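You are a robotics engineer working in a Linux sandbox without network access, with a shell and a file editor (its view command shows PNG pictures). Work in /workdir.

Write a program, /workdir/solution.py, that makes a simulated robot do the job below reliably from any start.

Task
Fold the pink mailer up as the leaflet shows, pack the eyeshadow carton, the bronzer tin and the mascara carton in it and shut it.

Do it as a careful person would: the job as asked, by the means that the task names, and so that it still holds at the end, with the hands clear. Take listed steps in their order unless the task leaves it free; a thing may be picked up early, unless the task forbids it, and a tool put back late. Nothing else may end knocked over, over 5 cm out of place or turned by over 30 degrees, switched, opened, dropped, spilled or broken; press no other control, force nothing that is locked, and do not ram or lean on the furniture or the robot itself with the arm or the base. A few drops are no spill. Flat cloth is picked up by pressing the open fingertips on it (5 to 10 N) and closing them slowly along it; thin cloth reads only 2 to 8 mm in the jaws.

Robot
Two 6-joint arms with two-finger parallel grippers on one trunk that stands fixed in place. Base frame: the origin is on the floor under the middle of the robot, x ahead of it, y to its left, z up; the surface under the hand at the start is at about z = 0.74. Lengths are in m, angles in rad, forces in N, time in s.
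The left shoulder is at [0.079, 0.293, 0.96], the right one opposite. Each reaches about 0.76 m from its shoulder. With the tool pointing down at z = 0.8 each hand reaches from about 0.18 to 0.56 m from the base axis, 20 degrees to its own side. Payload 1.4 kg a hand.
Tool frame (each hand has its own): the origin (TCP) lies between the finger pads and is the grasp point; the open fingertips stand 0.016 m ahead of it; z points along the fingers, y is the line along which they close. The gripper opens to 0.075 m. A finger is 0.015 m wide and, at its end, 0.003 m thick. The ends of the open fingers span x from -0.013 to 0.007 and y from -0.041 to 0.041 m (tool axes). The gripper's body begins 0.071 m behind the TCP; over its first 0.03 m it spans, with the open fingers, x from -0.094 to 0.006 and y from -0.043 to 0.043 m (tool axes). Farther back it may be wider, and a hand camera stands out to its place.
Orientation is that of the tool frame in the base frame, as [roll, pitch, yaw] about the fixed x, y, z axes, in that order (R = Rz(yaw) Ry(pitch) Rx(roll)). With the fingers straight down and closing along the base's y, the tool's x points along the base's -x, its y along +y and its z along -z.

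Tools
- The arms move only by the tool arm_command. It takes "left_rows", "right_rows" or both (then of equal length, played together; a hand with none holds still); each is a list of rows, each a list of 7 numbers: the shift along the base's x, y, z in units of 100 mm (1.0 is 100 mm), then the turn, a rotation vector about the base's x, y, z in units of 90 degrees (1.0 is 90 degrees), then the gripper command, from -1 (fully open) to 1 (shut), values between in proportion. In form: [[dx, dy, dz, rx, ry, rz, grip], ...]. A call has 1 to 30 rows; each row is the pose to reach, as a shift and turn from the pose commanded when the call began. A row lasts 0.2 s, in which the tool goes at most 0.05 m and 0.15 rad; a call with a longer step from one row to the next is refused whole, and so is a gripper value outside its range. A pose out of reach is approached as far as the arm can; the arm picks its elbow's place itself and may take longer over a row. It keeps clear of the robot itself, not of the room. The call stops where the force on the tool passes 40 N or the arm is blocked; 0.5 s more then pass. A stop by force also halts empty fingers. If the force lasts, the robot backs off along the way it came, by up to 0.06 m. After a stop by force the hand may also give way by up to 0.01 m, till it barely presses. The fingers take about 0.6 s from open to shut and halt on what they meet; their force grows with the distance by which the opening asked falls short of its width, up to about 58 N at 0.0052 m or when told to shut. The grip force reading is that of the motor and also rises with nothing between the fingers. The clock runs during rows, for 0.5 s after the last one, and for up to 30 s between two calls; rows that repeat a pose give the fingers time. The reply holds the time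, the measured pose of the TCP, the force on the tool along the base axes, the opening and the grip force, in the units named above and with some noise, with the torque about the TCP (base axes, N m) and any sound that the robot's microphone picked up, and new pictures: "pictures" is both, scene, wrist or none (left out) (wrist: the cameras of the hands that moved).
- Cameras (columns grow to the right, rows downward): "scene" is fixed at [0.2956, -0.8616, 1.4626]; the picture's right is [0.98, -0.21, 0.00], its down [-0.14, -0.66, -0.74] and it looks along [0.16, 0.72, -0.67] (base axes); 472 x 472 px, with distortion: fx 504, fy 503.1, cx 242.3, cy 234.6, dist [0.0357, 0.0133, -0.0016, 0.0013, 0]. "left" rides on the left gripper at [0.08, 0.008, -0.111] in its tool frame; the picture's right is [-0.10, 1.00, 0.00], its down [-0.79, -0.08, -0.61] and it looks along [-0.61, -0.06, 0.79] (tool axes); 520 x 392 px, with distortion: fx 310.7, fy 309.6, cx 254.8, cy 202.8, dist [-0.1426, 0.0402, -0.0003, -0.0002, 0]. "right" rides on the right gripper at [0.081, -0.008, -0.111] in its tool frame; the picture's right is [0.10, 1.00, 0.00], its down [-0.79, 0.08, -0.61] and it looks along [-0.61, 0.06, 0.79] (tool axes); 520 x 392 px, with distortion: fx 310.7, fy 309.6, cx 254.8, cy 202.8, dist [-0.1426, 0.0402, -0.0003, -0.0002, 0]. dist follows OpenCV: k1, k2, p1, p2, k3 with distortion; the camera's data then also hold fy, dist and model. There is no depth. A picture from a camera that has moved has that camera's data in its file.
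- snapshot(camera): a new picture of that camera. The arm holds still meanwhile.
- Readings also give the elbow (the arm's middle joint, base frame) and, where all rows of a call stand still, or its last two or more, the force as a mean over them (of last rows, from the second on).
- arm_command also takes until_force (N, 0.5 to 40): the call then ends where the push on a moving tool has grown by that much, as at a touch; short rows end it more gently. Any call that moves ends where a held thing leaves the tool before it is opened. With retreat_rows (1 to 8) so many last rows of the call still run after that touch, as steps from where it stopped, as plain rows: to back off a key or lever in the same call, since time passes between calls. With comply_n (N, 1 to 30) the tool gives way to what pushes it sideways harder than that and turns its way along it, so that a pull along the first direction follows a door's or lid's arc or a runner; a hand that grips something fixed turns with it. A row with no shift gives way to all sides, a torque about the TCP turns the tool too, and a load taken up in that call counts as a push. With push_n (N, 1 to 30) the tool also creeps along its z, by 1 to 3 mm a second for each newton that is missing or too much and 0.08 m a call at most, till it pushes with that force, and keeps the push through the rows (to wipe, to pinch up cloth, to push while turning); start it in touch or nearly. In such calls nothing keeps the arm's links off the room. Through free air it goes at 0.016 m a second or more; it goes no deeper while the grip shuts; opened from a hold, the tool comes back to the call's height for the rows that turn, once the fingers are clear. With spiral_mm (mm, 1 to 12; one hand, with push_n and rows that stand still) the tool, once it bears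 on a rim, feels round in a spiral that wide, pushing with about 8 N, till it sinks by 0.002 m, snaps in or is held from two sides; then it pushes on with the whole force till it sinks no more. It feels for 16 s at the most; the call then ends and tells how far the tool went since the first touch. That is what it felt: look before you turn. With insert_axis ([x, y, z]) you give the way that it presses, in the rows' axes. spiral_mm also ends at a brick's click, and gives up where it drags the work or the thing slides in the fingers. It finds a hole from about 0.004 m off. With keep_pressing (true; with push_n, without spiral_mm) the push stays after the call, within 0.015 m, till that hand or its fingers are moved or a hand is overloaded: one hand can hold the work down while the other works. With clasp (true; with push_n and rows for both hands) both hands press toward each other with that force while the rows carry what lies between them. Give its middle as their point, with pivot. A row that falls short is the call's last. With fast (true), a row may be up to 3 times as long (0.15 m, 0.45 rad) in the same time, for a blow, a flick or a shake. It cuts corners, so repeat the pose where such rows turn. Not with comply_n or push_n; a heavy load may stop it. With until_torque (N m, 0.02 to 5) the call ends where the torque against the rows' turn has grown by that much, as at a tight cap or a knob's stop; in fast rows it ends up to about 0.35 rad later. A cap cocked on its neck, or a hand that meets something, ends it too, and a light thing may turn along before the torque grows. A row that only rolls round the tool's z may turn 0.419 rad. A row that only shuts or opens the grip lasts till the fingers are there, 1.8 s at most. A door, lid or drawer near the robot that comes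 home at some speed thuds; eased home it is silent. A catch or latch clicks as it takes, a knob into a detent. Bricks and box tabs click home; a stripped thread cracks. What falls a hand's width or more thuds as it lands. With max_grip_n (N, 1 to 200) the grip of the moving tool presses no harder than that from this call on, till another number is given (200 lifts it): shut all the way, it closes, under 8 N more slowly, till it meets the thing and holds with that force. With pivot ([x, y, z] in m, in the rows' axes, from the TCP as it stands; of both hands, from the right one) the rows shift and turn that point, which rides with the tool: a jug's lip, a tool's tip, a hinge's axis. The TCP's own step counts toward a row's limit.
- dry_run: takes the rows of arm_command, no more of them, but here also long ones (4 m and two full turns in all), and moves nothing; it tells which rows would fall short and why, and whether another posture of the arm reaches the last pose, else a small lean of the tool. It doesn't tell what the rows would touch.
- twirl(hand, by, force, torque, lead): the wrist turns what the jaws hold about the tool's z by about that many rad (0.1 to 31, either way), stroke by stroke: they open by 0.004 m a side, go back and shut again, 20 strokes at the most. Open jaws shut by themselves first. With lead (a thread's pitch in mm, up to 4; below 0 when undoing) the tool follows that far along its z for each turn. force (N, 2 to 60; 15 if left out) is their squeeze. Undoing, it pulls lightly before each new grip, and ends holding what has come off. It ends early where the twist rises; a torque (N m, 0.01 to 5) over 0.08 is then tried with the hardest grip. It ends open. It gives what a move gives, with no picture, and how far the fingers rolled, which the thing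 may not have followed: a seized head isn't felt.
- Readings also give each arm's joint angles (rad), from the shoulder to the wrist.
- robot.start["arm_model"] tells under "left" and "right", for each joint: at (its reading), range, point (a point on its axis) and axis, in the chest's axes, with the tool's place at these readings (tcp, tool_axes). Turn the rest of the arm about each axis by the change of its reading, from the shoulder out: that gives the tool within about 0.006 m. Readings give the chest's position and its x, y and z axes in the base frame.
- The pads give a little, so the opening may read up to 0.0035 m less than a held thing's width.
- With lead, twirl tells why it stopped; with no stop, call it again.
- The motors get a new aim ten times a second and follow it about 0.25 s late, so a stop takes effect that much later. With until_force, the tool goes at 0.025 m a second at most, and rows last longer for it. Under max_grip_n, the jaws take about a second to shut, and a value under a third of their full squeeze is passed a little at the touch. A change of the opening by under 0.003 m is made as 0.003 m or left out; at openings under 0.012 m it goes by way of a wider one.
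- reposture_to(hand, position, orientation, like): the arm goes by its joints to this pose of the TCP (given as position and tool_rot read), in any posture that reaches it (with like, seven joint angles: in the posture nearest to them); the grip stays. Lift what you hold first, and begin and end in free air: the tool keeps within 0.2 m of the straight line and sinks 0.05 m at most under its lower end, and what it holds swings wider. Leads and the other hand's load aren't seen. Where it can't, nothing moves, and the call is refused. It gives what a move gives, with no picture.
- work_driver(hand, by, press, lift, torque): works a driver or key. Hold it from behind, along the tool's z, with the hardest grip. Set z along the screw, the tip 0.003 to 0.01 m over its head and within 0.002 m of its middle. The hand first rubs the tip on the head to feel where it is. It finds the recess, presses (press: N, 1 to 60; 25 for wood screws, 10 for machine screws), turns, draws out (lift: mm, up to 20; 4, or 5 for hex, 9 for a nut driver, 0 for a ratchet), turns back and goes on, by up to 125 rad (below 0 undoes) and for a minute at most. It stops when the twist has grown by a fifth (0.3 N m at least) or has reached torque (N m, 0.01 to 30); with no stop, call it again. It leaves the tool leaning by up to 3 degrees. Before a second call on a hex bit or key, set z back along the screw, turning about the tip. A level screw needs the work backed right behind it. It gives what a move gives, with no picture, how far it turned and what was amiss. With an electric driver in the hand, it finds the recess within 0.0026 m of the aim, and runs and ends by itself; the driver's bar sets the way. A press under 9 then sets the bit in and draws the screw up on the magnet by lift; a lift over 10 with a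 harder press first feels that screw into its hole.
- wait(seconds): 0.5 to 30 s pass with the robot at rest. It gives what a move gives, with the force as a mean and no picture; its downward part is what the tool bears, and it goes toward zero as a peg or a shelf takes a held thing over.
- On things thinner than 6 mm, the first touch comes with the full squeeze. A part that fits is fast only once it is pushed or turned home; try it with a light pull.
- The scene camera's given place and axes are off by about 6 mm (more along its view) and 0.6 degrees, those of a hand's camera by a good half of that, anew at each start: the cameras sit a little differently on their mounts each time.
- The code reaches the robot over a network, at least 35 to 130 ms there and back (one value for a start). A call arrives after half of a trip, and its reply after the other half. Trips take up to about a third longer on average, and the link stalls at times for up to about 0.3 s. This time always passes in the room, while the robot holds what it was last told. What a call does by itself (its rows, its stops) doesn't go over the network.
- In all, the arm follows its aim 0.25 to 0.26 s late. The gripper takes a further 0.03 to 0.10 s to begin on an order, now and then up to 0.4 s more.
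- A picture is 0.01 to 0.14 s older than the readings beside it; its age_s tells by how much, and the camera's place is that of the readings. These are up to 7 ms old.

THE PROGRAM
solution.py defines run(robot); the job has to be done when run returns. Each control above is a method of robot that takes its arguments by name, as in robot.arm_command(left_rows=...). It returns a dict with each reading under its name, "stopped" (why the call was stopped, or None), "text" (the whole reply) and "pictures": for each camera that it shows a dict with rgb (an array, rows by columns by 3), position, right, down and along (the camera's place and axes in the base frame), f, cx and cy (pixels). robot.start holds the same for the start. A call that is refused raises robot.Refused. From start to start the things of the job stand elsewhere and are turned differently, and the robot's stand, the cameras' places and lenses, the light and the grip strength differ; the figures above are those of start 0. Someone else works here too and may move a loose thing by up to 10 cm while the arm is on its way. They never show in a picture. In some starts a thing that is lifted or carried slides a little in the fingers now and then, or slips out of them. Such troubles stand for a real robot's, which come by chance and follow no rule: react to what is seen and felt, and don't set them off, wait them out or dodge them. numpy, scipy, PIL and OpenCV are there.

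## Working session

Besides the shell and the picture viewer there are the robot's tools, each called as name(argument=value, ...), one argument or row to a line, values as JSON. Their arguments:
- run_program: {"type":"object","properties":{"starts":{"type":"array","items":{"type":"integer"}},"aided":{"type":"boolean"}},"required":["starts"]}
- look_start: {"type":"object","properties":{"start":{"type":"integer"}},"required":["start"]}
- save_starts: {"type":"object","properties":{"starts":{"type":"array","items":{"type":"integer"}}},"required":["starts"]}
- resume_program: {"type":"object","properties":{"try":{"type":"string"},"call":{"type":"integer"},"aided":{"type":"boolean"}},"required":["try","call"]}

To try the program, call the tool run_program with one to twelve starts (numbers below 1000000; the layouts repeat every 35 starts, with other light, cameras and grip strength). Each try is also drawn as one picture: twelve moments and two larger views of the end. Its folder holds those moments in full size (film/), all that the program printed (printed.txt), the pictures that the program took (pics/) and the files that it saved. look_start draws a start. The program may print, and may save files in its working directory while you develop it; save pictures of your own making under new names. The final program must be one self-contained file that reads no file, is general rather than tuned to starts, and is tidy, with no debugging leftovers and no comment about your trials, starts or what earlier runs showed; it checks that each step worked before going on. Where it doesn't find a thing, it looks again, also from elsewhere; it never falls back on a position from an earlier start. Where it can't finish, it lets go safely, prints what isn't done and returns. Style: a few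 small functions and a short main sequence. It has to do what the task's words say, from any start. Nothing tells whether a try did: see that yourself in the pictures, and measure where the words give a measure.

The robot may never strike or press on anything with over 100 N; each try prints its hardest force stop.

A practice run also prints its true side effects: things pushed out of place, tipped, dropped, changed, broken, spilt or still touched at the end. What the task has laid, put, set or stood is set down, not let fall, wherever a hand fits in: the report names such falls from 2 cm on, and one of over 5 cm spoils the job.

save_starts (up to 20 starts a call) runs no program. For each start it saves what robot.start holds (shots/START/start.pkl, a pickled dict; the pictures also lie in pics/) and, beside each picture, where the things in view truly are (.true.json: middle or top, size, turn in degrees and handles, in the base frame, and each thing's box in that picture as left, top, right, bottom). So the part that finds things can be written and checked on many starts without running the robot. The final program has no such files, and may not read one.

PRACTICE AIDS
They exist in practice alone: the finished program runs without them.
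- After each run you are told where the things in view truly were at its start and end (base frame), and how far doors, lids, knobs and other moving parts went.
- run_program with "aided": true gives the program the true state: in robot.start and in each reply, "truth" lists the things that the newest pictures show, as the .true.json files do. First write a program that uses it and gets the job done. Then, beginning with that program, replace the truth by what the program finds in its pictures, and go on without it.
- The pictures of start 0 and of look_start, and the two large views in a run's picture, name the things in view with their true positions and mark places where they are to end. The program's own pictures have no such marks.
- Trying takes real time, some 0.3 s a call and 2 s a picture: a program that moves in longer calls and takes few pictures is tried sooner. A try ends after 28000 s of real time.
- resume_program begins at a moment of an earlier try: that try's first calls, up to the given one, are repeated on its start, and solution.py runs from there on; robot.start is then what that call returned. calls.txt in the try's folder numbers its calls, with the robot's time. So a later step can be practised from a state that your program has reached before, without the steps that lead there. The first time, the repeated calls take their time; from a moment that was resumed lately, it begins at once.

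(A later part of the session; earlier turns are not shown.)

```bash
cd /workdir; cat src/30_vision.py src/32_track.py src/35_travel.py src/40_calib.py
```

```text
# ------------------------------------------------------------------------------ seeing

class View:
    """A picture with its camera's place C and axes R."""

    def __init__(self, picture):
        self.rgb, self.C = picture['rgb'], np.array(picture['position'], float)
        self.R = turn(turn_of(np.array([picture['right'], picture['down'], picture['along']]).T))
        self.pivot = self.C
        self.f = np.array([picture['f'], picture.get('fy', picture['f'])])
        self.middle = np.array([picture['cx'], picture['cy']], float)
        self.dist = np.array(picture.get('dist', np.zeros(5)), float)
        image = cv2.GaussianBlur(self.rgb.astype(np.float32), (0, 0), 0.7) + 4
        self.light = image.mean(2)
        self.pink = np.log(image) @ np.float32([0.45, -1, 0.55])
        self.red, self.yellow = np.log(image[..., 0] / image[..., 1]), np.log(image[..., 1] / image[..., 2])
        self.dark = 62
        self.card = (self.pink > 0.12) & (self.pink < 0.5) & (self.light > self.dark)
        self.K = np.array([[self.f[0], 0, self.middle[0]], [0, self.f[1], self.middle[1]], [0, 0, 1]])

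    def of_table(self, image):
        """The value that the image has on the bare table."""
        wood = (self.light > self.dark) & (np.abs(self.pink) < 0.08) & (self.red + self.yellow > 0.1)
        return np.median(image[wood] if wood.any() else image)

    def project(self, points):
        X = (np.atleast_2d(points) - self.C) @ self.R
        xy = X[:, :2] / np.maximum(X[:, 2:], 1e-3)
        x, y = xy.T
        r2 = np.minimum(x * x + y * y, 1.8)
        k1, k2, p1, p2, k3 = self.dist
        bent = xy * (1 + k1 * r2 + k2 * r2 ** 2 + k3 * r2 ** 3)[:, None]
        bent += np.c_[2 * p1 * x * y + p2 * (r2 + 2 * x * x), p1 * (r2 + 2 * y * y) + 2 * p2 * x * y]
        return np.where(((r2 == 1.8) | (X[:, 2] < 0.02))[:, None], -1e4, bent * self.f + self.middle)

    def on_plane(self, pixels, z):
        xy = cv2.undistortPointsIter(np.asarray(pixels, float).reshape(-1, 1, 2), self.K, self.dist, None, None, (3, 30, 1e-9))[:, 0]
        rays = np.c_[xy, np.ones(len(xy))] @ self.R.T
        return self.C + rays * (z - self.C[2]) / rays[:, 2:]

    def shows(self, pixels, margin=2):
        return ((pixels > margin) & (pixels < np.array(self.light.shape[::-1]) - 1 - margin)).all(-1)


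def sample(image, pixels):
    x, y = np.moveaxis(pixels.astype(np.float32), -1, 0)
    return cv2.remap(image, x, y, cv2.INTER_LINEAR, borderMode=cv2.BORDER_REPLICATE)


def first_card(frames, eye, points):
    """How far along the ray from the eye through each point (which is at 1) the first card lies."""
    R, t = frames
    start = np.einsum('kji,kj->ki', R, eye - t)[:, None] * 1000
    way = np.einsum('kji,nj->kni', R, points - eye) * 1000
    far = -start[..., 2] / np.where(np.abs(way[..., 2]) < 1e-9, 1e-9, way[..., 2])
    u, v = np.moveaxis(np.clip(np.round(start[..., :2] + far[..., None] * way[..., :2] + (260, 140)), 0, (519, 459)).astype(int), -1, 0)
    return np.where(MASKS[np.arange(len(R))[:, None], v, u] & (far > 0), far, np.inf).min(0)


def edges_in(view, mailer):
    """The mailer's edges that the view should show: panel, point, pixel, way outward, kind, and if card lies behind."""
    frames = R, t = mailer.frames()
    panel, kind = EDGES[:, 0].astype(int), EDGES[:, 5]
    point = np.einsum('nij,nj->ni', R[panel, :, :2], EDGES[:, 1:3] / 1000) + t[panel]
    out, normal = np.einsum('nij,nj->ni', R[panel, :, :2], EDGES[:, 3:5]), R[panel, :, 2]
    distance = np.linalg.norm(view.C - point, axis=1)[:, None]
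    eye, along = (view.C - point) / distance, np.cross(normal, out)
    aside = np.cross(along, eye)
    aside *= (np.sign((aside * out).sum(1)) / np.linalg.norm(aside, axis=1))[:, None]
    into_parent = np.array([-R[NAMES.index(p.parent or 'floor')] @ p.out for p in PANELS.values()])[panel]
    face = (eye * normal).sum(1)
    seen = np.where(kind == CREASE, (into_parent * aside).sum(1) < -0.05, np.abs(face) > 0.12)
    point = point + np.where((kind == CREASE)[:, None], aside, normal * np.sign(face)[:, None]) * CARD / 2000
    pixel = view.project(point)
    outward = (view.project(point + along * 1e-3) - pixel)[:, ::-1] * (1, -1)
    sense = np.sign((outward * (view.project(point + aside * 1e-3) - pixel)).sum(1))
    outward *= (sense / (np.linalg.norm(outward, axis=1) + 1e-9))[:, None]
    gap, near = np.maximum(1.5 * distance / view.f[0], 0.0018), 0.006 / distance[:, 0]
    inside, beyond = first_card(frames, view.C, point - aside * gap), first_card(frames, view.C, point + 2 * aside * gap)
    seen &= view.shows(pixel, 5) & (inside > 1 - near) & (beyond > np.where(kind == SLOT, 1 - near, 1 + near))
    edges = dict(panel=panel, point=point, pixel=pixel, outward=outward, kind=kind, card=np.isfinite(beyond) & (kind != SLOT))
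    return {key: value[seen] for key, value in edges.items()}


def match_edges(view, mailer, reach):
    """Adds to each edge point how many pixels farther out the picture has it, and how surely."""
    edges = edges_in(view, mailer)
    if not len(edges['panel']):
        return dict(edges, offset=np.zeros(0), weight=np.zeros(0))
    steps = np.arange(-reach - 4, reach + 4.01, 0.5)
    pixels = edges['pixel'][:, None] + steps[:, None] * edges['outward'][:, None]
    pink, light = sample(view.pink, pixels), sample(view.light, pixels)
    strength = np.maximum(pink[:, 6:-10] - pink[:, 10:-6], 0) / 0.12
    shading = np.abs(np.log(light[:, 6:-10] / light[:, 10:-6])) / 0.25
    strength = np.maximum(strength, shading * edges['card'][:, None])
    hand = (light[:, 16:] < view.dark) & (edges['kind'] != SLOT)[:, None]
    strength *= (pink[:, 4:-12] > 0.1) & (pink[:, 4:-12] < 0.5) & ~hand & view.shows(pixels[:, 8:-8])
    steps, i = steps[8:-8], np.arange(len(strength))
    best = np.clip((np.minimum(strength, 2) * (1 - 0.4 * np.abs(steps) / reach)).argmax(1), 1, len(steps) - 2)
    for _ in range(3):
        best = np.clip(best + np.sign(strength[i, best + 1] - strength[i, best - 1]).astype(int)
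                       * (np.maximum(strength[i, best + 1], strength[i, best - 1]) > strength[i, best]), 1, len(steps) - 2)
    a, b, c = strength[i, best - 1], strength[i, best], strength[i, best + 1]
    offset = steps[best] + 0.5 * np.clip(0.5 * (a - c) / np.minimum(a - 2 * b + c, -1e-6), -1, 1)
    return dict(edges, offset=offset, weight=np.clip((b - 0.3) / 0.4, 0, 1) * (a > 0) * (c > 0))


def edge_slopes(view, mailer, edges):
    """How the edge points move outward in the picture with the mailer's pose and folds, and with the camera's pose."""
    point, (R, t) = edges['point'], mailer.frames()
    grad = np.stack([((view.project(point + e * 1e-4) - edges['pixel']) * edges['outward']).sum(1) / 1e-4 for e in np.eye(3)], 1)
    axes = np.einsum('kij,kj->ki', R, [p.axis for p in PANELS.values()])
    hinges = np.einsum('kij,kj->ki', R, [p.hinge / 1000 for p in PANELS.values()]) + t
    folds = (np.cross(point[:, None] - hinges, grad[:, None]) * axes).sum(2) * MOVED_BY[edges['panel']]
    return np.c_[grad, np.cross(point - mailer.centre, grad), folds], -np.c_[grad, np.cross(point - view.pivot, grad)]


def fit(mailer, views, slide=(1e-6, 1e-6), folds=None, camera=(0.001, 0.004), reaches=(16, 10, 6, 4, 3, 3)):
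    """Moves the mailer, its folds and the cameras, each about as far as given, till the edges lie on the pictures'.

    Returns the matched edges and the covariance of what was moved."""
    n = 6 + len(NAMES)
    size = np.r_[slide[0], slide[0], 1e-6, 1e-6, 1e-6, slide[1], [np.radians((folds or {}).get(name, 1e-4)) for name in NAMES],
                 np.tile(np.repeat(camera, 3), len(views))]
    gone = np.zeros(len(size))
    for reach in reaches:
        matches, blocks = [match_edges(view, mailer, reach) for view in views], []
        for i, (view, edges) in enumerate(zip(views, matches)):
            blocks.append(np.zeros((len(edges['panel']), len(size))))
            blocks[i][:, :n], blocks[i][:, n + 6 * i:n + 6 * i + 6] = edge_slopes(view, mailer, edges)
        J = np.vstack(blocks) * size
        offset, weight = (np.concatenate([edges[key] for edges in matches]) for key in ('offset', 'weight'))
        step = np.zeros(len(size))
        for share in (1, 0.6, 0.35, 0.25):
            width = max(reach * share, 0.8)
            w = weight / (1 + ((offset - J @ step) / width) ** 2) ** 2 / max(1.5, width) ** 2
            H = J.T @ (J * w[:, None]) + np.eye(len(size))
            step = np.linalg.solve(H, J.T @ (w * offset) - gone)
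        gone += step
        step *= size
        mailer.centre, mailer.R = mailer.centre + step[:3], turn(step[3:6]) @ mailer.R
        for name, change in zip(NAMES, np.degrees(step[6:n])):
            mailer.fold[name] += change
        for view, change in zip(views, step[n:].reshape(-1, 6)):
            spin = turn(change[3:])
            view.C, view.R = view.pivot + spin @ (view.C - view.pivot) + change[:3], spin @ view.R
            view.pivot = view.pivot + change[:3]
    return matches, np.linalg.inv(H) * np.outer(size, size)


def agreeing(edges):
    return (edges['weight'] > 0.3) & (np.abs(edges['offset']) < 1.5)


def from_above(view, image, z=TABLE):
    """The image laid on a level plane, on the grid of GRID; zero where the view doesn't reach."""
    pixels = view.project(np.c_[GRID.reshape(-1, 2), np.full(GRID.size // 2, z)]).reshape(GRID.shape)
    return sample(image.astype(np.float32), pixels) * view.shows(pixels)


CELL = 0.004
GRID = np.stack(np.meshgrid(np.arange(-0.1, 0.95, CELL), np.arange(-0.7, 0.7, CELL)), -1)


def find_blank(views):
    """The flat blank's pose, to a centimetre or two, or None."""
    pink = sum(from_above(view, view.card) for view in views)
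    half, best = 85, (0, None)
    for yaw in range(-180, 180, 3):
        shape = np.zeros((2 * half + 1, 2 * half + 1), np.float32)
        for panel in PANELS.values():
            cv2.fillPoly(shape, [np.round(panel.outline @ yawed(yaw)[:2, :2].T / 1000 / CELL + half).astype(np.int32)], 1)
        score = cv2.matchTemplate(pink, shape, cv2.TM_CCORR) / shape.sum()
        row, column = np.unravel_index(score.argmax(), score.shape)
        if score.max() > best[0]:
            best = (score.max(), Mailer(*GRID[row + half, column + half], yaw))
    return best[1] if best[0] > 0.4 else None


def find_leaflet(views):
    """How far ahead the foot of the leaflet's stand is, which is white where the table is brown."""
    white = lit = 0
    for view in views:
        warmth, bright = view.red + view.yellow, view.light > 0.6 * view.of_table(view.light)
        white = white + from_above(view, bright & (warmth < view.of_table(warmth) - 0.13) & (view.pink < 0.08))
        lit = lit + from_above(view, bright)
    x, y = np.moveaxis(GRID, -1, 0)
    stand = cv2.morphologyEx(((white > 0.6 * lit) & (lit > 0.5) & (x > 0.55) & (np.abs(y + 0.05) < 0.17)).astype(np.uint8),
                             cv2.MORPH_OPEN, np.ones((3, 3), np.uint8))
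    return x[stand > 0].min(initial=0.95)


def find_fingertip(view, guess):
    """The pixel of an open finger's end, which stands dark against what lies behind it, or None."""
    x0, y0 = int(guess[0]) - 30, int(guess[1]) - 30
    window = view.light[y0:y0 + 60, x0:x0 + 60]
    low, high = np.percentile(window, [4, 60])
    count, labels, stats, _ = cv2.connectedComponentsWithStats((window < (low + high) / 2).astype(np.uint8))
    if count < 2 or high < 1.6 * low:
        return None
    finger = 1 + stats[1:, 4].argmax()
    top = stats[finger, 1]
    if not 4 <= top <= 50:
        return None
    left = max(int(np.mean(np.nonzero(labels[top] == finger))) - 10, 0)
    end = window[top - 3:top + 8, left:left + 21]
    behind = np.median(end[:2])
    cover = np.clip((behind - end) / max(behind - np.percentile(end, 5), 1), 0, 1)
    cover[cover < 0.15] = 0
    width, rows = cover.sum(1), np.arange(len(end))
    y = np.interp(3, np.maximum.accumulate(width), rows)
    x = np.interp(y + 1, rows, cover @ np.arange(end.shape[1]) / np.maximum(width, 1e-6))
    return np.array([x0 + left + x, y0 + top - 3 + y])


# ------------------------------------------------------------------------------ following the mailer

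COARSE = np.array([[100.0, 0, 100], [0, 100, 76], [0, 0, 1]])  # a small camera without distortion


def votes_of(view):
    """A small picture that is 1 on card, -1 on other things and 0 where a hand or a shadow hides what is there."""
    votes = (2 * view.card - 1).astype(np.float32) * (view.light > view.dark)
    where = cv2.initUndistortRectifyMap(view.K, view.dist, None, COARSE, (200, 152), cv2.CV_32FC1)
    return cv2.remap(cv2.blur(votes, (3, 3)), *where, cv2.INTER_LINEAR)


def unexplained(mailer, views, votes):
    """How many pixels of the small pictures speak against the mailer's silhouette."""
    corners, wrong = mailer.surface(CORNERS), 0
    for view, vote in zip(views, votes):
        seen = (corners - view.C) @ view.R @ COARSE.T
        pixels = np.round(16 * seen[:, :2] / np.maximum(seen[:, 2:], 0.03)).astype(np.int32)
        shape = np.zeros(vote.shape, np.uint8)
        for outline in np.split(pixels, np.flatnonzero(np.diff(CORNERS[:, 0])) + 1):
            cv2.fillPoly(shape, [outline], 1, shift=4)
        wrong += np.maximum(vote, 0).sum() - vote[shape > 0].sum()
    return wrong


def slid_to_fit(mailer, cost):
    """The mailer, slid and turned on the table till the cost is least."""
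    pose, least = np.r_[mailer.centre[:2], mailer.yaw], cost(mailer)
    for size in (24, 10, 4, 2):
        for _ in range(12):
            steps = size * np.array([(x, y, t) for x in (-1, 0, 1) for y in (-1, 0, 1) for t in (-1, 0, 1)]) * (0.001, 0.001, 0.35)
            costs = [cost(mailer.laid(*(pose + step))) for step in steps]
            if min(costs) >= least - 3:
                break
            pose, least = pose + steps[np.argmin(costs)], min(costs)
    return mailer.laid(*pose)


def edge_support(mailer, views, crease='floor'):
    """How well the pictures bear out the edges that this crease moves."""
    support = 0
    for view in views:
        edges = match_edges(view, mailer, 4)
        moved = MOVED_BY[edges['panel'], NAMES.index(crease)] | (crease == 'floor')
        support += ((edges['weight'] * np.exp(-(edges['offset'] / 2) ** 2) - 0.2) * moved).sum()
    return support


def track(mailer, views, creases=()):
    """Brings the mailer into line with the views. The creases named are sought over their whole range."""
    votes = [votes_of(view) for view in views]

    def cost(trial):
        return unexplained(trial, views, votes)

    def sought(trial, edges):
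        for name in creases:
            trials = [trial.folded({name: angle}) for angle in np.arange(-24, 125, 4)]
            trial = min(trials, key=lambda each: cost(each) - (edges and edges * edge_support(each, views, name)))
        return trial

    def refined(trial):
        lenses = [copy.copy(view) for view in views]
        fit(trial, lenses, (0.01, 0.05), {name: 6 if name in creases else 3 for name in trial.loose}, reaches=(10, 7, 5, 3, 3))
        return trial, lenses

    mailer.loose.update(creases)
    rough = slid_to_fit(sought(slid_to_fit(sought(mailer, 0), cost), 0), cost)
    found = [refined(sought(refined(trial)[0], 3)) for trial in (rough, copy.deepcopy(mailer))]
    best = max(found, key=lambda each: edge_support(*each) - cost(each[0]) / 12)[0]
    mailer.centre, mailer.R, mailer.fold = best.centre, best.R, best.fold


# ------------------------------------------------------------------------------ ways through free air

# balls that cover a finger and the rest of the hand: x, y, z from the fingertips and the radius, in mm
FINGER = np.array([(0, 1, -4, 6), (-5, 3, -17, 11), (-13, 5, -33, 17), (-10, 8, -56, 18), (-35, 8, -58, 19),
                   (-14, 10, -80, 22), (-42, 10, -80, 22), (-70, 10, -82, 22)]) / 1000
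PALM = np.array([(x, y, -102, 26) for x in (-14, -45, -76) for y in (-26, 26)]
                + [(-45, 0, -140, 36), (-45, 0, -185, 36), (35, 0, -135, 22), (82, 0, -132, 36)]) / 1000
PLATFORM = (0.14, 0.915)  # the front and the top of what the arms stand on


def balls(arm, q, opening):
    """The middles and radii of balls that cover the hand and the forearm."""
    p, R, joints, _ = arm.true_chain(q, arm.error)
    finger = FINGER + (0, (arm.width if arm.load else opening) / 2, 0, 0)
    hand = np.vstack([finger, finger * (1, -1, 1, 1), PALM, (0, 0, -0.01, arm.load)])
    links = np.vstack([np.linspace(joints[2], joints[3], 7), joints[4]])
    return np.vstack([p + hand[:, :3] @ R.T, links]), np.r_[hand[:, 3], np.full(len(links), 0.04)]


def room_for(rig, arm, mailer):
    """A function that tells how far each of the arm's balls is from the nearest thing, at given joint angles."""
    other = rig.other(arm)
    there, sizes = balls(other, other.aim, other.opening)
    card = cKDTree(mailer.surface())

    def room(q):
        at, radii = balls(arm, q, arm.opening)
        x, y, z = at.T
        gaps = [card.query(at)[0], (np.linalg.norm(at[:, None] - there, axis=2) - sizes).min(1) - 0.005,
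                np.hypot(np.maximum(x - PLATFORM[0], 0), np.maximum(z - PLATFORM[1], 0)) - 0.005,
                z - TABLE - 0.02 - 0.1 * np.clip((np.abs(y) - 0.4) / 0.1, 0, 1), np.maximum(0.7 - x, z - 1.1)]
        return np.min(gaps, axis=0) - radii

    return room


def free_way(arm, end, room, margin=0.025):
    """Joint angles to pass on the way to `end`, so that the arm stays well off everything."""
    start, random = arm.aim, np.random.default_rng(0)
    at_start, at_end = room(start), room(end)

    def cost(via):
        knots = [start, *via, end]
        way = np.vstack([np.linspace(a, b, 2 + int(np.abs((b - a) * (2, 2, 2, 1, 1, 0.6)).max() / 0.14)) for a, b in zip(knots, knots[1:])])
        gone = np.r_[0, np.cumsum(np.linalg.norm(np.diff(way, axis=0), axis=1))][:, None]
        needed = np.minimum(np.minimum(at_start + 0.02 * gone, at_end + 0.02 * (gone[-1] - gone)) - 0.002, margin)
        lack = np.maximum(needed - [room(q) for q in way], 0)
        return lack.max() + lack.max(1).mean(), gone[-1, 0]

    via = np.linspace(start, end, 4)[1:3]
    lack, length = cost(via)
    for attempt in range(600):
        if lack < 0.002 + attempt * 2e-5:
            return [*via, end]
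        nudge = random.normal(size=(random.integers(1, 3), 6)) * random.choice([0.08, 0.2, 0.45]) * (random.random(6) < 0.6)
        trial = np.clip(via + nudge, arm.range[:, 0] + 0.05, arm.range[:, 1] - 0.05)
        new = cost(trial)
        if new[0] + 0.002 * new[1] < lack + 0.002 * length:
            via, (lack, length) = trial, new
    raise Trouble(f'the {arm.name} arm finds no free way')


def travel(rig, arm, mailer, goal, **options):
    """Takes the hand to the goal by the arm's joints, round the mailer and the other arm."""
    goal = Goal(*goal)
    seeds = [arm.aim] + [np.r_[0.5 * arm.side, 0.6, 1.4, 0.8, 1.57, roll] for roll in (0, -1.5, 1.5)]
    end, miss = min((arm.solve(goal.p, goal.R, seed) for seed in seeds),
                    key=lambda found: found[1] + 1e-4 * np.abs(found[0] - arm.aim).sum())
    if miss > 0.012:
        raise Trouble(f"a pose is out of the {arm.name} arm's reach")
    arm.opening = goal.opening
    way = free_way(arm, end, room_for(rig, arm, mailer))
    while rig.follow([{arm: (arm.aim_at(q, goal.push), goal.opening)} for q in way], **options) is not None:
        way = free_way(arm, end, room_for(rig, arm, mailer))


def mirrored(arm, place, azimuth, tilt, camera):
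    """The goal of an open hand that is written for the right arm, in the base frame, for this arm."""
    return Goal(np.multiply(place, (1, arm.side, 1)), aimed(arm.side * azimuth, tilt, arm.side * camera), OPEN)


LOOKOUT = ((0.31, -0.235, 0.915), 60, 22, 212)


def park(rig, mailer, *arms):
    """Takes the hands to where they see the whole mailer and are out of each other's way."""
    for arm in arms or rig.arms:
        goal = mirrored(arm, *LOOKOUT)
        if np.linalg.norm(arm.pose()[0] - goal.p) > 0.01:
            travel(rig, arm, mailer, goal, rest=1)


def look(rig, mailer, creases=(), arms=()):
    """Finds out how the mailer lies now, and how it is folded."""
    park(rig, mailer, *arms)
    views = [rig.view(arm) for arm in arms or rig.arms]
    log_look(rig, mailer, views, creases)
    track(mailer, views, creases)
    report(rig, mailer)


def withdraw(rig):
    """Takes the hands out of whatever they were doing, the one that holds the mailer down last."""
    for arm in sorted(rig.arms, key=lambda arm: -arm.push[2]):
        p, R = arm.pose()
        opening = min(OPEN, arm.width + 0.02) if arm.width > arm.opening + 0.001 else arm.opening
        for back in (0, 0.03, 0.06, 0.09):
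            arm.aim, arm.push, arm.load = arm.q, np.zeros(3), 0
            with contextlib.suppress(Trouble):
                rig.move({arm: [Goal(p + back * (0.3 * UP - R[:, 2]), R, opening)]}, rest=1)


# ------------------------------------------------------------------------------ learning the arms' errors

FINGER_ENDS = np.array([[0.006, -0.04, 0.016], [0.006, 0.04, 0.016]]) - TIP
SURVEY = [LOOKOUT, ((0.38, -0.10, 0.96), 0, 0, 202), ((0.40, -0.12, 0.90), 90, 6, 253),
          ((0.40, -0.14, 0.85), 90, 39, 270), ((0.36, -0.16, 0.84), 79, 52, 176), ((0.36, 0.00, 0.87), 0, 0, 145),
          ((0.44, 0.02, 0.85), 22, 28, 177), ((0.48, -0.06, 0.87), 72, 18, 298), ((0.34, -0.06, 0.86), 90, 22, 288),
          ((0.46, -0.08, 0.84), 66, 51, 272), ((0.32, -0.18, 0.87), 0, 0, 231), LOOKOUT]


def fingertip_pixels(arm, view, error):
    lens = copy.copy(view)
    lens.C, lens.R = arm.lens(error)
    return lens.project(FINGER_ENDS)


def sighting(arm, view, mailer):
    """The camera's pose as the flat blank shows it, or None where the blank's outline isn't found."""
    (edges,), spread = fit(mailer, [view], camera=(0.015, 0.06), reaches=(40, 30, 20, 12, 8, 5, 3, 3, 3))
    if agreeing(edges).sum() < max(50, 0.45 * len(edges['panel'])):
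        return None
    spread = spread[-6:, -6:] + np.diag(np.repeat([0.0005, 0.002], 3) ** 2)
    tips = [find_fingertip(view, guess) for guess in fingertip_pixels(arm, view, arm.error)]
    return dict(arm=arm, view=view, place=mailer.local(view.pivot), axes=mailer.R.T @ view.R,
                weight=np.linalg.cholesky(np.linalg.inv(spread)).T, tips=tips)


def learn_errors(rig, mailer, sightings):
    """Finds the arms' errors and the blank's pose that best explain the sightings. Returns each one's misfit."""
    def unpack(x):
        return Mailer(x[0], x[1], np.degrees(x[2])), dict(zip(rig.arms, x[3:].reshape(2, -1)))

    def misfits(x):
        blank, errors = unpack(x)
        for s in sightings:
            C, R = s['arm'].camera(s['view'].joints, errors[s['arm']])
            yield s['weight'] @ np.r_[blank.world(s['place']) - (C - 0.08 * R[:, 2]), turn_of(blank.R @ s['axes'] @ R.T)]

    def residuals(x):
        errors = unpack(x)[1]
        fingers = [(fingertip_pixels(arm, view, errors[arm])[k] - pixel) / 0.5 for arm, view, k, pixel in tips]
        return np.concatenate([*misfits(x), *fingers, *(error / Arm.ERROR_SIZE for error in errors.values())])

    tips = []
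    for arm in rig.arms:
        for k in range(2):
            seen = [s for s in sightings if s['arm'] is arm and s['tips'][k] is not None]
            if seen:
                tips.append((arm, seen[0]['view'], k, np.median([s['tips'][k] for s in seen], 0)))
    x = np.r_[mailer.centre[:2], np.radians(mailer.yaw), rig.left.error, rig.right.error]
    x = least_squares(residuals, x, loss='soft_l1', f_scale=2, x_scale=0.01, ftol=1e-4, max_nfev=30).x
    blank, errors = unpack(x)
    mailer.centre, mailer.R = blank.centre, blank.R
    rig.left.error, rig.right.error = errors.values()
    return np.array([np.linalg.norm(m) for m in misfits(x)])


def survey(rig, mailer):
    """Looks at the flat blank from many sides and learns the arms' errors. Returns the sightings that agree."""
    sightings = []
    for arm in rig.arms:
        for pose in SURVEY:
            travel(rig, arm, mailer, mirrored(arm, *pose), rest=1)
            found = sighting(arm, rig.view(arm), mailer)
            sightings += [found] if found else []
            if found and sum(s['arm'] is arm for s in sightings) <= 4:
                learn_errors(rig, mailer, sightings)
    misfit = learn_errors(rig, mailer, sightings) if sightings else []
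    tr(rig, f'misfit {np.round(misfit).astype(int)}')
    return [s for s, each in zip(sightings, misfit) if each < 7]


def calibrate(rig):
    """Finds the blank, and learns from views of it how each arm's readings err. Also returns how far off the leaflet is."""
    for _ in range(3):
        park(rig, Mailer(0.4, 0, -90))
        scene = View(rig.robot.snapshot(camera='scene')['pictures']['scene'])
        mailer = find_blank([rig.view(rig.left), rig.view(rig.right), scene, scene])
        sightings = survey(rig, mailer) if mailer else []
        if all(sum(s['arm'] is arm for s in sightings) >= 7 for arm in rig.arms):
            log_survey(rig, mailer, sightings)
            return mailer, find_leaflet([s['view'] for s in sightings])
    raise Trouble('the flat mailer is not found')
```

```bash
cd /workdir; cat src/50_fold.py src/55_sides.py
```

```text
# ------------------------------------------------------------------------------ handling the mailer

HOME = (0.378, 0, -90)  # where both hands reach round the mailer best: x, y and its turn
WIDE = (0.418, 0, -90)  # where a hand that leans over a side wall stays clear of the robot


def sided(arm, azimuth, tilt, camera):
    """`aimed` in the mailer's frame (0 is u, 90 is v), as written for the right arm, for this arm."""
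    return aimed(90 + arm.side * (azimuth - 90), tilt, 90 + arm.side * (camera - 90))


def place(mailer, uvz, axes, opening=SHUT, push=(0, 0, 0)):
    """A goal that is given in the mailer's frame."""
    return Goal(mailer.world(uvz), mailer.R @ axes, opening, mailer.R @ push)


def behind(mailer, folds, name, spot, axes, force=0, gap=0):
    """The goal of a fingertip that pushes on a panel's outer face while the creases are folded so."""
    R, t = (each[NAMES.index(name)] for each in mailer.folded(folds).frames())
    return Goal(t + R @ np.r_[spot, -3 - gap] / 1000, mailer.R @ axes, SHUT, force * R[:, 2])


def aside(mailer, goal, shift):
    """The goal, so many mm away along the mailer's axes, and without its push."""
    return Goal(goal.p + mailer.R @ shift / 1000, goal.R, goal.opening)


def push_along(rig, arm, path, hold, **options):
    """One hand goes along its path while the other one holds the mailer against it."""
    braced = [hold._replace(push=hold.push - 0.5 * goal.push * (1, 1, 0)) for goal in path]
    rig.move({arm: path, rig.other(arm): braced}, **options)


def take_hold(rig, arm, mailer, spot, axes, opening=SHUT):
    """Presses the card down with the fingertips."""
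    hold = place(mailer, (*spot, CARD), axes, opening, -16 * UP)
    travel(rig, arm, mailer, aside(mailer, hold, -110 * axes[:, 2]), max_grip_n=30)
    rig.move({arm: [aside(mailer, hold, -10 * axes[:, 2]), aside(mailer, hold, (0, 0, 0)), hold]})
    return hold


def let_go(rig, arm, hold):
    rig.move({arm: [Goal(*hold[:3]), Goal(hold.p - 0.11 * hold.R[:, 2], hold.R, hold.opening)]})


def drag_way(mailer, spot, foot):
    """The flat blank's poses on its way to the spot, short of the leaflet's foot."""
    start = np.r_[mailer.centre[:2], spot[2] + wrapped(mailer.yaw - spot[2])]
    way = [mailer.laid(*pose) for pose in np.linspace(start, spot, 7)]
    for each in way[1:-1]:
        each.centre[0] -= max(0, each.surface(CORNERS)[:, 0].max() + 0.012 - foot)
    return way


def drag(rig, mailer, spot, foot):
    """Slides the flat blank toward the spot, under one fingertip of each hand."""
    way = [each for each in drag_way(mailer, spot, foot) if abs(wrapped(each.yaw - mailer.yaw)) < 50]
    paths = {}
    for arm in rig.arms:
        where = np.array([0, 40, CARD]) + way[len(way) // 2].R.T @ (0, -88 * arm.side, 0)
        axes = aimed(60 * arm.side, 20, 235 * arm.side)
        down = Goal(mailer.world(where), axes)
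        travel(rig, arm, mailer, raised(down, 0.05), max_grip_n=30)
        paths[arm] = [down] + [Goal(each.world(where), axes, SHUT, -6 * UP) for each in way]
        paths[arm] += [Goal(paths[arm][-1].p + height * UP, axes) for height in (0, 0.05)]
    mailer.centre, mailer.R = way[-1].centre, way[-1].R
    rig.move(paths, step=0.012)


def carry(rig, arm, mailer, spot, lift=(0, 0, 6), u=0, lean=0, meanwhile=None):
    """Lifts the mailer by its front wall and sets it down at the spot. Meanwhile the other hand may go a way under it."""
    def goal(opening, back=0, lean=0, lift=(0, 0, 0)):
        angle = mailer.fold['front'] - lean
        p = mailer.folded({'front': angle}).on('front', (u, -102 - back, 0))
        return Goal(p + mailer.R @ lift / 1000, mailer.R @ aimed(90, 90 - angle, 90 - 90 * arm.side), opening)

    travel(rig, arm, mailer, goal(0.045, 70), max_grip_n=30)
    rig.move({arm: [goal(0.045)]})
    rig.move({arm: [goal(SHUT)]}, rest=4)
    tr(rig, f'pinched {arm.width * 1000:.1f} ' + where(arm, mailer))
    path = [goal(SHUT, 0, lean, (0, 0, min(lift[2], 40)))]
    mailer.centre, mailer.R = np.r_[spot[:2], TABLE], yawed(spot[2])
    rig.move({arm: path + [goal(SHUT, 0, lean, lift)]})
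    if meanwhile:
        travel(rig, rig.other(arm), mailer.shifted(lift), meanwhile[0])
        rig.move({rig.other(arm): meanwhile[1:]})
    rig.move({arm: [goal(SHUT, 0, 3, (0, 0, 1)), goal(SHUT, 0, mailer.fold['front'] - 93, (0, 0, -1))]})
    mailer.fold['front'] = 88
    rig.move({arm: [goal(0.045)]}, rest=2)
    rig.move({arm: [goal(0.045, 60)]})


def lies_at(mailer, spot):
    return np.linalg.norm(mailer.centre[:2] - spot[:2]) < 0.013 and abs(wrapped(mailer.yaw - spot[2])) < 5


def persist(rig, mailer, step, done, creases=(), spot=None, foot=1):
    """Brings the mailer to the spot, and repeats a step there till a look shows that it has worked."""
    failure = 'it has not worked in several tries'
    for _ in range(7):
        if done():
            return
        try:
            if spot is None or lies_at(mailer, spot):
                step()
            elif mailer.fold['front'] < 60:
                drag(rig, mailer, spot, foot)
            else:
                carry(rig, rig.left, mailer, spot, (0, 0, 15), lean=6)
        except Trouble as trouble:
            failure = trouble
            tr(rig, f'TROUBLE {trouble}')
            withdraw(rig)
        look(rig, mailer, creases)
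    if not done():
        raise Trouble(failure)


# ------------------------------------------------------------------------------ the front and back walls

def flat_spot(foot):
    """Where the flat blank is worked on: as near to HOME as the leaflet lets it lie."""
    return np.clip(foot - 0.312, 0.325, 0.37), 0, -117


def crack_front(rig, arm, mailer):
    """Starts the front wall's crease: one fingertip holds the floor down while the other one lifts the wall's edge."""
    heel = np.array([22 * arm.side, 16.5 - 70.7 * cos(mailer.fold['front']), CARD])

    def goal(lean, up=0, press=0, width=None, short=0):
        axes = turn([-np.radians(lean), 0, 0]) @ sided(arm, 0, 0, 0)
        across = (width or 75) / 2 * np.array([0, -cos(lean), sin(lean)])
        goal = place(mailer, heel + across + (0, -short, up), axes, SHUT if width else OPEN, -press * UP)
        return goal._replace(at=-axes.T @ across / 1000)

    travel(rig, arm, mailer, goal(-6, 80, short=7), max_grip_n=9)
    rig.move({arm: [goal(-6, 15, short=7)]})
    rig.move({arm: [goal(-6, 5, 2, short=7), goal(-6, 5, 2, short=-3), goal(-2.5, 0, 4, short=-3), goal(-2.5, 0, 20, short=-3)]}, step=0.005)
    s = 'down ' + where(arm, mailer)
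    rig.move({arm: [goal(-2.5, 0, 20, 75, -3)]}, rest=6)
    width = arm.width * 1000
    s += f' shut {width:.1f} ' + where(arm, mailer)
    rig.move({arm: [goal(lean, 0, 20 - lean / 10, width, -3) for lean in (0, 12, 24, 35)]}, step=0.008)
    tr(rig, s + f' > w {arm.width * 1000:.1f} ' + where(arm, mailer))
    rig.wait(7)
    rig.move({arm: [goal(17, 0, 14, width), goal(17, 0, 6)]}, rest=2)
    rig.move({arm: [goal(11, 8), goal(0, 70)]})
    mailer.fold['front'] += 15


def fold_front(rig, arm, mailer):
    """Pushes the front wall up and well over, so that it springs back to upright."""
    def goal(angle, force=0):
        v, lean, gap = between(angle, ((20, -120, 6, 25), (75, -108, 25, 0), (150, -108, 15, 0)))
        axes = facing((-0.45 * arm.side, sin(lean), -cos(lean)), (arm.side, 0, 0))
        goal = behind(mailer, {'front': angle}, 'front', (55 * arm.side, v), axes, force, gap)
        goal.p[2] = max(goal.p[2], TABLE + 0.005)
        return goal

    start = mailer.fold['front']
    hold = take_hold(rig, rig.other(arm), mailer, (-60 * arm.side, 30), sided(arm, 0, 22, -115))
    travel(rig, arm, mailer, aside(mailer, goal(start), (0, -10, 90)), max_grip_n=30)
    rig.move({arm: [aside(mailer, goal(start), (0, -10, 0)), goal(start)]})
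    path = [goal(max(angle, start))._replace(push=mailer.R @ (0, 4, 1)) for angle in (0, 35, 50)]
    push_along(rig, arm, path + [goal(angle, 3.5) for angle in (70, 90, 110, 130)] + [goal(140, 4), goal(152, 12)], hold)
    tr(rig, 'front ' + where(arm, mailer))
    rig.wait(10)
    path = [goal(angle) for angle in (130, 110, 90, 72)]
    push_along(rig, arm, path + [aside(mailer, path[-1], (0, -10, 90))], hold)
    mailer.fold['front'] = 86
    let_go(rig, rig.other(arm), hold)


def raise_front(rig, mailer, foot):
    def step():
        if mailer.fold['front'] < 23:
            crack_front(rig, rig.right, mailer)
        else:
            fold_front(rig, rig.left, mailer)

    mailer.loose |= {'left front ear', 'right front ear'}
    persist(rig, mailer, step, lambda: mailer.fold['front'] > 68, ['front'], flat_spot(foot), foot)


def on_flap(mailer, angle, force=0):
    axes = aimed(*between(angle, ((95, 178, 59, 268), (130, 225, 38, 310))))
    return behind(mailer, {'back': angle, 'lid': 7 * force}, 'flap', (62, 254), axes, force)


def start_back(rig, mailer, spot):
    """The left hand lifts the blank, so that the right one gets under its far end and can start the back wall's crease."""
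    left, right = rig.arms
    first = on_flap(mailer.laid(*spot), 1.5)
    under = [aside(mailer.laid(*spot), first, shift) for shift in ((60, 0, 70), (50, 0, 0), (0, 0, 0))]
    carry(rig, left, mailer, spot, (0, 16, 125), meanwhile=under)
    look(rig, mailer, arms=[left])
    hold = take_hold(rig, left, mailer, (-5, -16), aimed(49, 23, 246))
    push_along(rig, right, [on_flap(mailer, angle, 1.4) for angle in (10, 25, 40, 55, 68, 80)]
               + [on_flap(mailer, angle) for angle in (60, 40, 25)], hold)
    mailer.fold['back'] = 38
    rig.move({right: [aside(mailer, on_flap(mailer, 25), (70, 0, 20))]})
    let_go(rig, left, hold)


def fold_back(rig, mailer):
    """Swings the lid over the floor, and presses the back wall down so far that it springs back to upright."""
    def on_wall(angle, force=0, v=113):
        axes = aimed(*between(angle, ((85, 216, 66, 296), (110, 233, 45, 297), (132, 243, 32, 297))))
        return behind(mailer, {'back': angle}, 'back', (62, v), axes)._replace(push=mailer.R @ (0, -0.27 * force, -force))

    left, right = rig.arms
    start = mailer.fold['back']
    hold = take_hold(rig, left, mailer, (-210, 0), aimed(0, 0, -90), 0.055)
    first = on_flap(mailer, start - 10)
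    travel(rig, right, mailer, aside(mailer, first, (70, 0, 20)), max_grip_n=30)
    push_along(rig, right, [first] + [on_flap(mailer, angle, 1.1) for angle in (50, 70, 90, 105, 120, 132) if angle > start], hold)
    rig.move({right: [on_wall(136, 1.5, 190), on_wall(135, 2.5, 135), on_wall(135, 4)]})
    rig.move({right: [on_wall(140, 9), on_wall(148, 15)]}, step=0.005)
    tr(rig, 'pressed ' + where(right, mailer))
    rig.wait(10)
    path = [on_wall(135, 2)] + [on_wall(angle) for angle in (120, 105, 90, 78)]
    rig.move({right: path + [place(mailer, (175, 78, 60), aimed(195, 60, 285))]})
    mailer.fold.update({'back': 88, 'left back ear': -12, 'right back ear': -12})
    let_go(rig, left, hold)


def raise_back(rig, mailer, foot):
    def step():
        if mailer.fold['back'] < 25:
            start_back(rig, mailer, spot)
        else:
            fold_back(rig, mailer)

    spot = flat_spot(foot)
    mailer.loose |= {'back', 'lid', 'left back ear', 'right back ear'}
    persist(rig, mailer, step, lambda: mailer.fold['back'] > 70, ['back'], spot)


# ------------------------------------------------------------------------------ the ears and the side walls

# how the fingers are aimed while an ear stands at an angle
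EAR_AIMS = {'back': ((0, 180, 61, 278), (45, 190, 59, 281), (95, 150, 53, 239), (142, 106, 44, 250)),
            'front': ((10, 95, 35, 195), (45, 145, 45, 225), (95, 158, 51, 232), (142, 170, 55, 242))}


def hold_side(rig, arm, mailer):
    """The other hand holds the flat side wall down."""
    return take_hold(rig, rig.other(arm), mailer, (-212 * arm.side, -3), sided(arm, 0, 8, 180), 0.048)


def fold_ear(rig, arm, mailer, wall):
    name = f'{arm.name} {wall} ear'

    def goal(angle, force=0, gap=0):
        spot = 135 * arm.side, np.interp(angle, (0, 60), (65, 71)) * (1 if wall == 'back' else -1)
        return behind(mailer, {name: angle}, name, spot, sided(arm, *between(angle, EAR_AIMS[wall])), force, gap)

    hold = hold_side(rig, arm, mailer)
    first = goal(min(mailer.fold[name], 60), 0, 16)
    travel(rig, arm, mailer, aside(mailer, first, (45 * arm.side, 0, 40) if wall == 'back' else (10 * arm.side, -25, 80)), max_grip_n=30)
    push_along(rig, arm, [first] + [goal(angle, 1.6) for angle in np.linspace(mailer.fold[name], 150, 9)], hold)
    tr(rig, name + ' ' + where(arm, mailer))
    rig.wait(8)
    path = [goal(angle) for angle in (125, 105, 85, 70)]
    push_along(rig, arm, path + [aside(mailer, path[-1], (60 * arm.side, 0, 60))], hold)
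    mailer.fold.update({name: 90, wall: min(mailer.fold[wall], 76)})
    let_go(rig, rig.other(arm), hold)


def set_upright(rig, arm, mailer):
    """Pushes the back wall in again, which leans out after its ears have been pressed against it."""
    def goal(angle, force=0, gap=0):
        return behind(mailer, {'back': angle}, 'flap', (62 * arm.side, 254), sided(arm, 178, 59, 268), force, gap)

    hold = hold_side(rig, arm, mailer)
    first = goal(mailer.fold['back'] - 4, 0, 16)
    clear = aside(mailer, first, (90 * arm.side, 0, 30))
    travel(rig, arm, mailer, clear, max_grip_n=30)
    push_along(rig, arm, [first, goal(85, 0.2), goal(90.5, 0.5)], hold, rest=3)
    push_along(rig, arm, [goal(84), goal(80, 0, 12), clear], hold)
    mailer.fold['back'] = 88
    let_go(rig, rig.other(arm), hold)


def turn_ears_in(rig, mailer):
    for arm in (rig.right, rig.left):
        for wall in ('back', 'front'):
            name = f'{arm.name} {wall} ear'
            persist(rig, mailer, lambda: fold_ear(rig, arm, mailer, wall), lambda: mailer.fold[name] > 78, [wall, name], HOME)
    persist(rig, mailer, lambda: set_upright(rig, rig.left, mailer), lambda: mailer.fold['back'] > 82, ['back'], HOME)


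def under_side(arm, mailer, angle, force=0, u=217):
    axes = leaned(sided(arm, 180, 59, 270), np.interp(angle, (10, 70), (0, 28)))
    return behind(mailer, {arm.name + ' outer wall': angle}, arm.name + ' outer wall', (u * arm.side, 0), axes, force)


def hold_floor(rig, arm, mailer):
    """The other hand holds the floor down, out of this one's way."""
    return take_hold(rig, rig.other(arm), mailer, (-56 * arm.side, -19), sided(arm, 11, 15, 188))


def start_side(rig, arm, mailer):
    """Bends a side wall up from the table, while the other hand first lifts the mailer and then holds it down."""
    holder, s, target = rig.other(arm), arm.side, mailer.laid(*WIDE)
    under = [aside(target, under_side(arm, target, 4), (s * u, 0, z)) for u, z in ((60, 60), (55, 0), (0, 0))]
    carry(rig, holder, mailer, WIDE, (0, 0, 38), 25 * s, 18, under)
    look(rig, mailer, arms=[holder])
    hold = hold_floor(rig, arm, mailer)
    path = [under_side(arm, mailer, angle, 1) for angle in (10, 25, 45)] + [under_side(arm, mailer, angle) for angle in (30, 12)]
    push_along(rig, arm, path + [aside(mailer, path[-1], (50 * s, 0, 10))], hold)
    mailer.fold[arm.name + ' outer wall'] = 20
    let_go(rig, holder, hold)


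def raise_sides(rig, mailer):
    for arm in (rig.right, rig.left):
        name = arm.name + ' outer wall'
        mailer.loose.add(name)
        persist(rig, mailer, lambda: start_side(rig, arm, mailer), lambda: mailer.fold[name] > 10, [name])


# as the inner wall rolls over: u and z of the inner fingertip and of the outer one, then v and the hand's lean
ROLL = ((81, 118, 119, 53, 0, 28), (60, 105, 103, 44, 0, 28), (48, 83, 102, 48, 0, 28), (49, 58, 102, 44, 0, 28),
        (62, 37, 102, 37, 0, 28), (70, 26, 103, 26, 5, 32), (70, 17, 104, 17, 16, 35))


def astride(arm, mailer, u0, z0, u1, z1, v, lean):
    axes = leaned(sided(arm, 180, np.degrees(np.arctan2(z0 - z1, u1 - u0)), 270), lean)
    return place(mailer, (arm.side * (u0 + u1) / 2, v, (z0 + z1) / 2), axes, min(OPEN, np.hypot(u1 - u0, z1 - z0) / 1000))


def pinch_flat(rig, arm, pinch):
    """Shuts the fingers on the double wall no harder than it takes to bring its halves together. Returns that force."""
    for grip in (9, 11, 14, 18, 24, 32, 45):
        rig.move({arm: [pinch._replace(opening=SHUT)]}, rest=7, max_grip_n=grip)
        if arm.width < 0.0097:
            break
    return grip


def press_home(rig, arm, mailer):
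    """Presses the flat double wall's top down with the palm till its tabs click into the floor."""
    clicks, pinch = rig.clicks, astride(arm, mailer, 85, 17, 103, 17, 16, 35)
    press = aside(mailer, pinch, (0, 0, -7))._replace(push=-31 * UP, at=np.array([0, 0, -0.084]))
    for attempt in range(6):
        grip = pinch_flat(rig, arm, pinch)
        s = f'G{grip} ' + tab(rig, arm)
        if grip <= 14 + 3 * attempt:
            with contextlib.suppress(Stopped):
                rig.move({arm: [press._replace(opening=SHUT)]}, rest=10)
                s += ' | ' + tab(rig, arm)
                rig.move({arm: [press]}, rest=4)
        tr(rig, s + f' | {tab(rig, arm)} {rig.reply["stopped"]} ' + where(arm, mailer))
        rig.move({arm: [aside(mailer, pinch, (-3 * arm.side, 0, 3))]}, rest=1)
        if rig.clicks > clicks:
            return
    raise Trouble(f'the tabs of the {arm.name} wall do not lock')


def lock_side(rig, arm, mailer, creases):
    """Stands the outer wall up, rolls the inner one over the ears and locks it."""
    hold = hold_floor(rig, arm, mailer)
    first = under_side(arm, mailer, max(4, mailer.fold[creases[0]] - 8))
    travel(rig, arm, mailer, aside(mailer, first, (55 * arm.side, 0, 25)))
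    path = [aside(mailer, first, (45 * arm.side, 0, 0)), first] + [under_side(arm, mailer, angle, 1) for angle in (30, 50, 70, 82)]
    push_along(rig, arm, path + [under_side(arm, mailer, 89, 1.3, 184)], hold)
    rig.move({arm: [astride(arm, mailer, *ROLL[0])]}, rest=3, max_grip_n=15)
    rig.move({arm: [astride(arm, mailer, *knot) for knot in ROLL[1:]]}, step=0.008)
    tr(rig, f'rolled w{arm.width * 1000:.1f} ' + where(arm, mailer))
    mailer.fold.update(dict.fromkeys(creases + [arm.name + ' front ear', arm.name + ' back ear'], 90))
    press_home(rig, arm, mailer)
    rig.move({arm: [astride(arm, mailer, 76, 24, 112, 24, 12, 35), astride(arm, mailer, 76, 100, 112, 100, -30, 28)]})
    let_go(rig, rig.other(arm), hold)


def lock_sides(rig, mailer):
    for arm in rig.arms:
        creases = [f'{arm.name} {name}' for name in ('outer wall', 'wall top', 'inner wall')]
        persist(rig, mailer, lambda: lock_side(rig, arm, mailer, creases), lambda: mailer.fold[creases[0]] > 82, creases[:1], WIDE)
        mailer.fold.update({name: 90 for name in NAMES if name.startswith(arm.name) and 'wing' not in name})
        mailer.loose = {name for name in mailer.loose if not name.startswith(arm.name)}
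```

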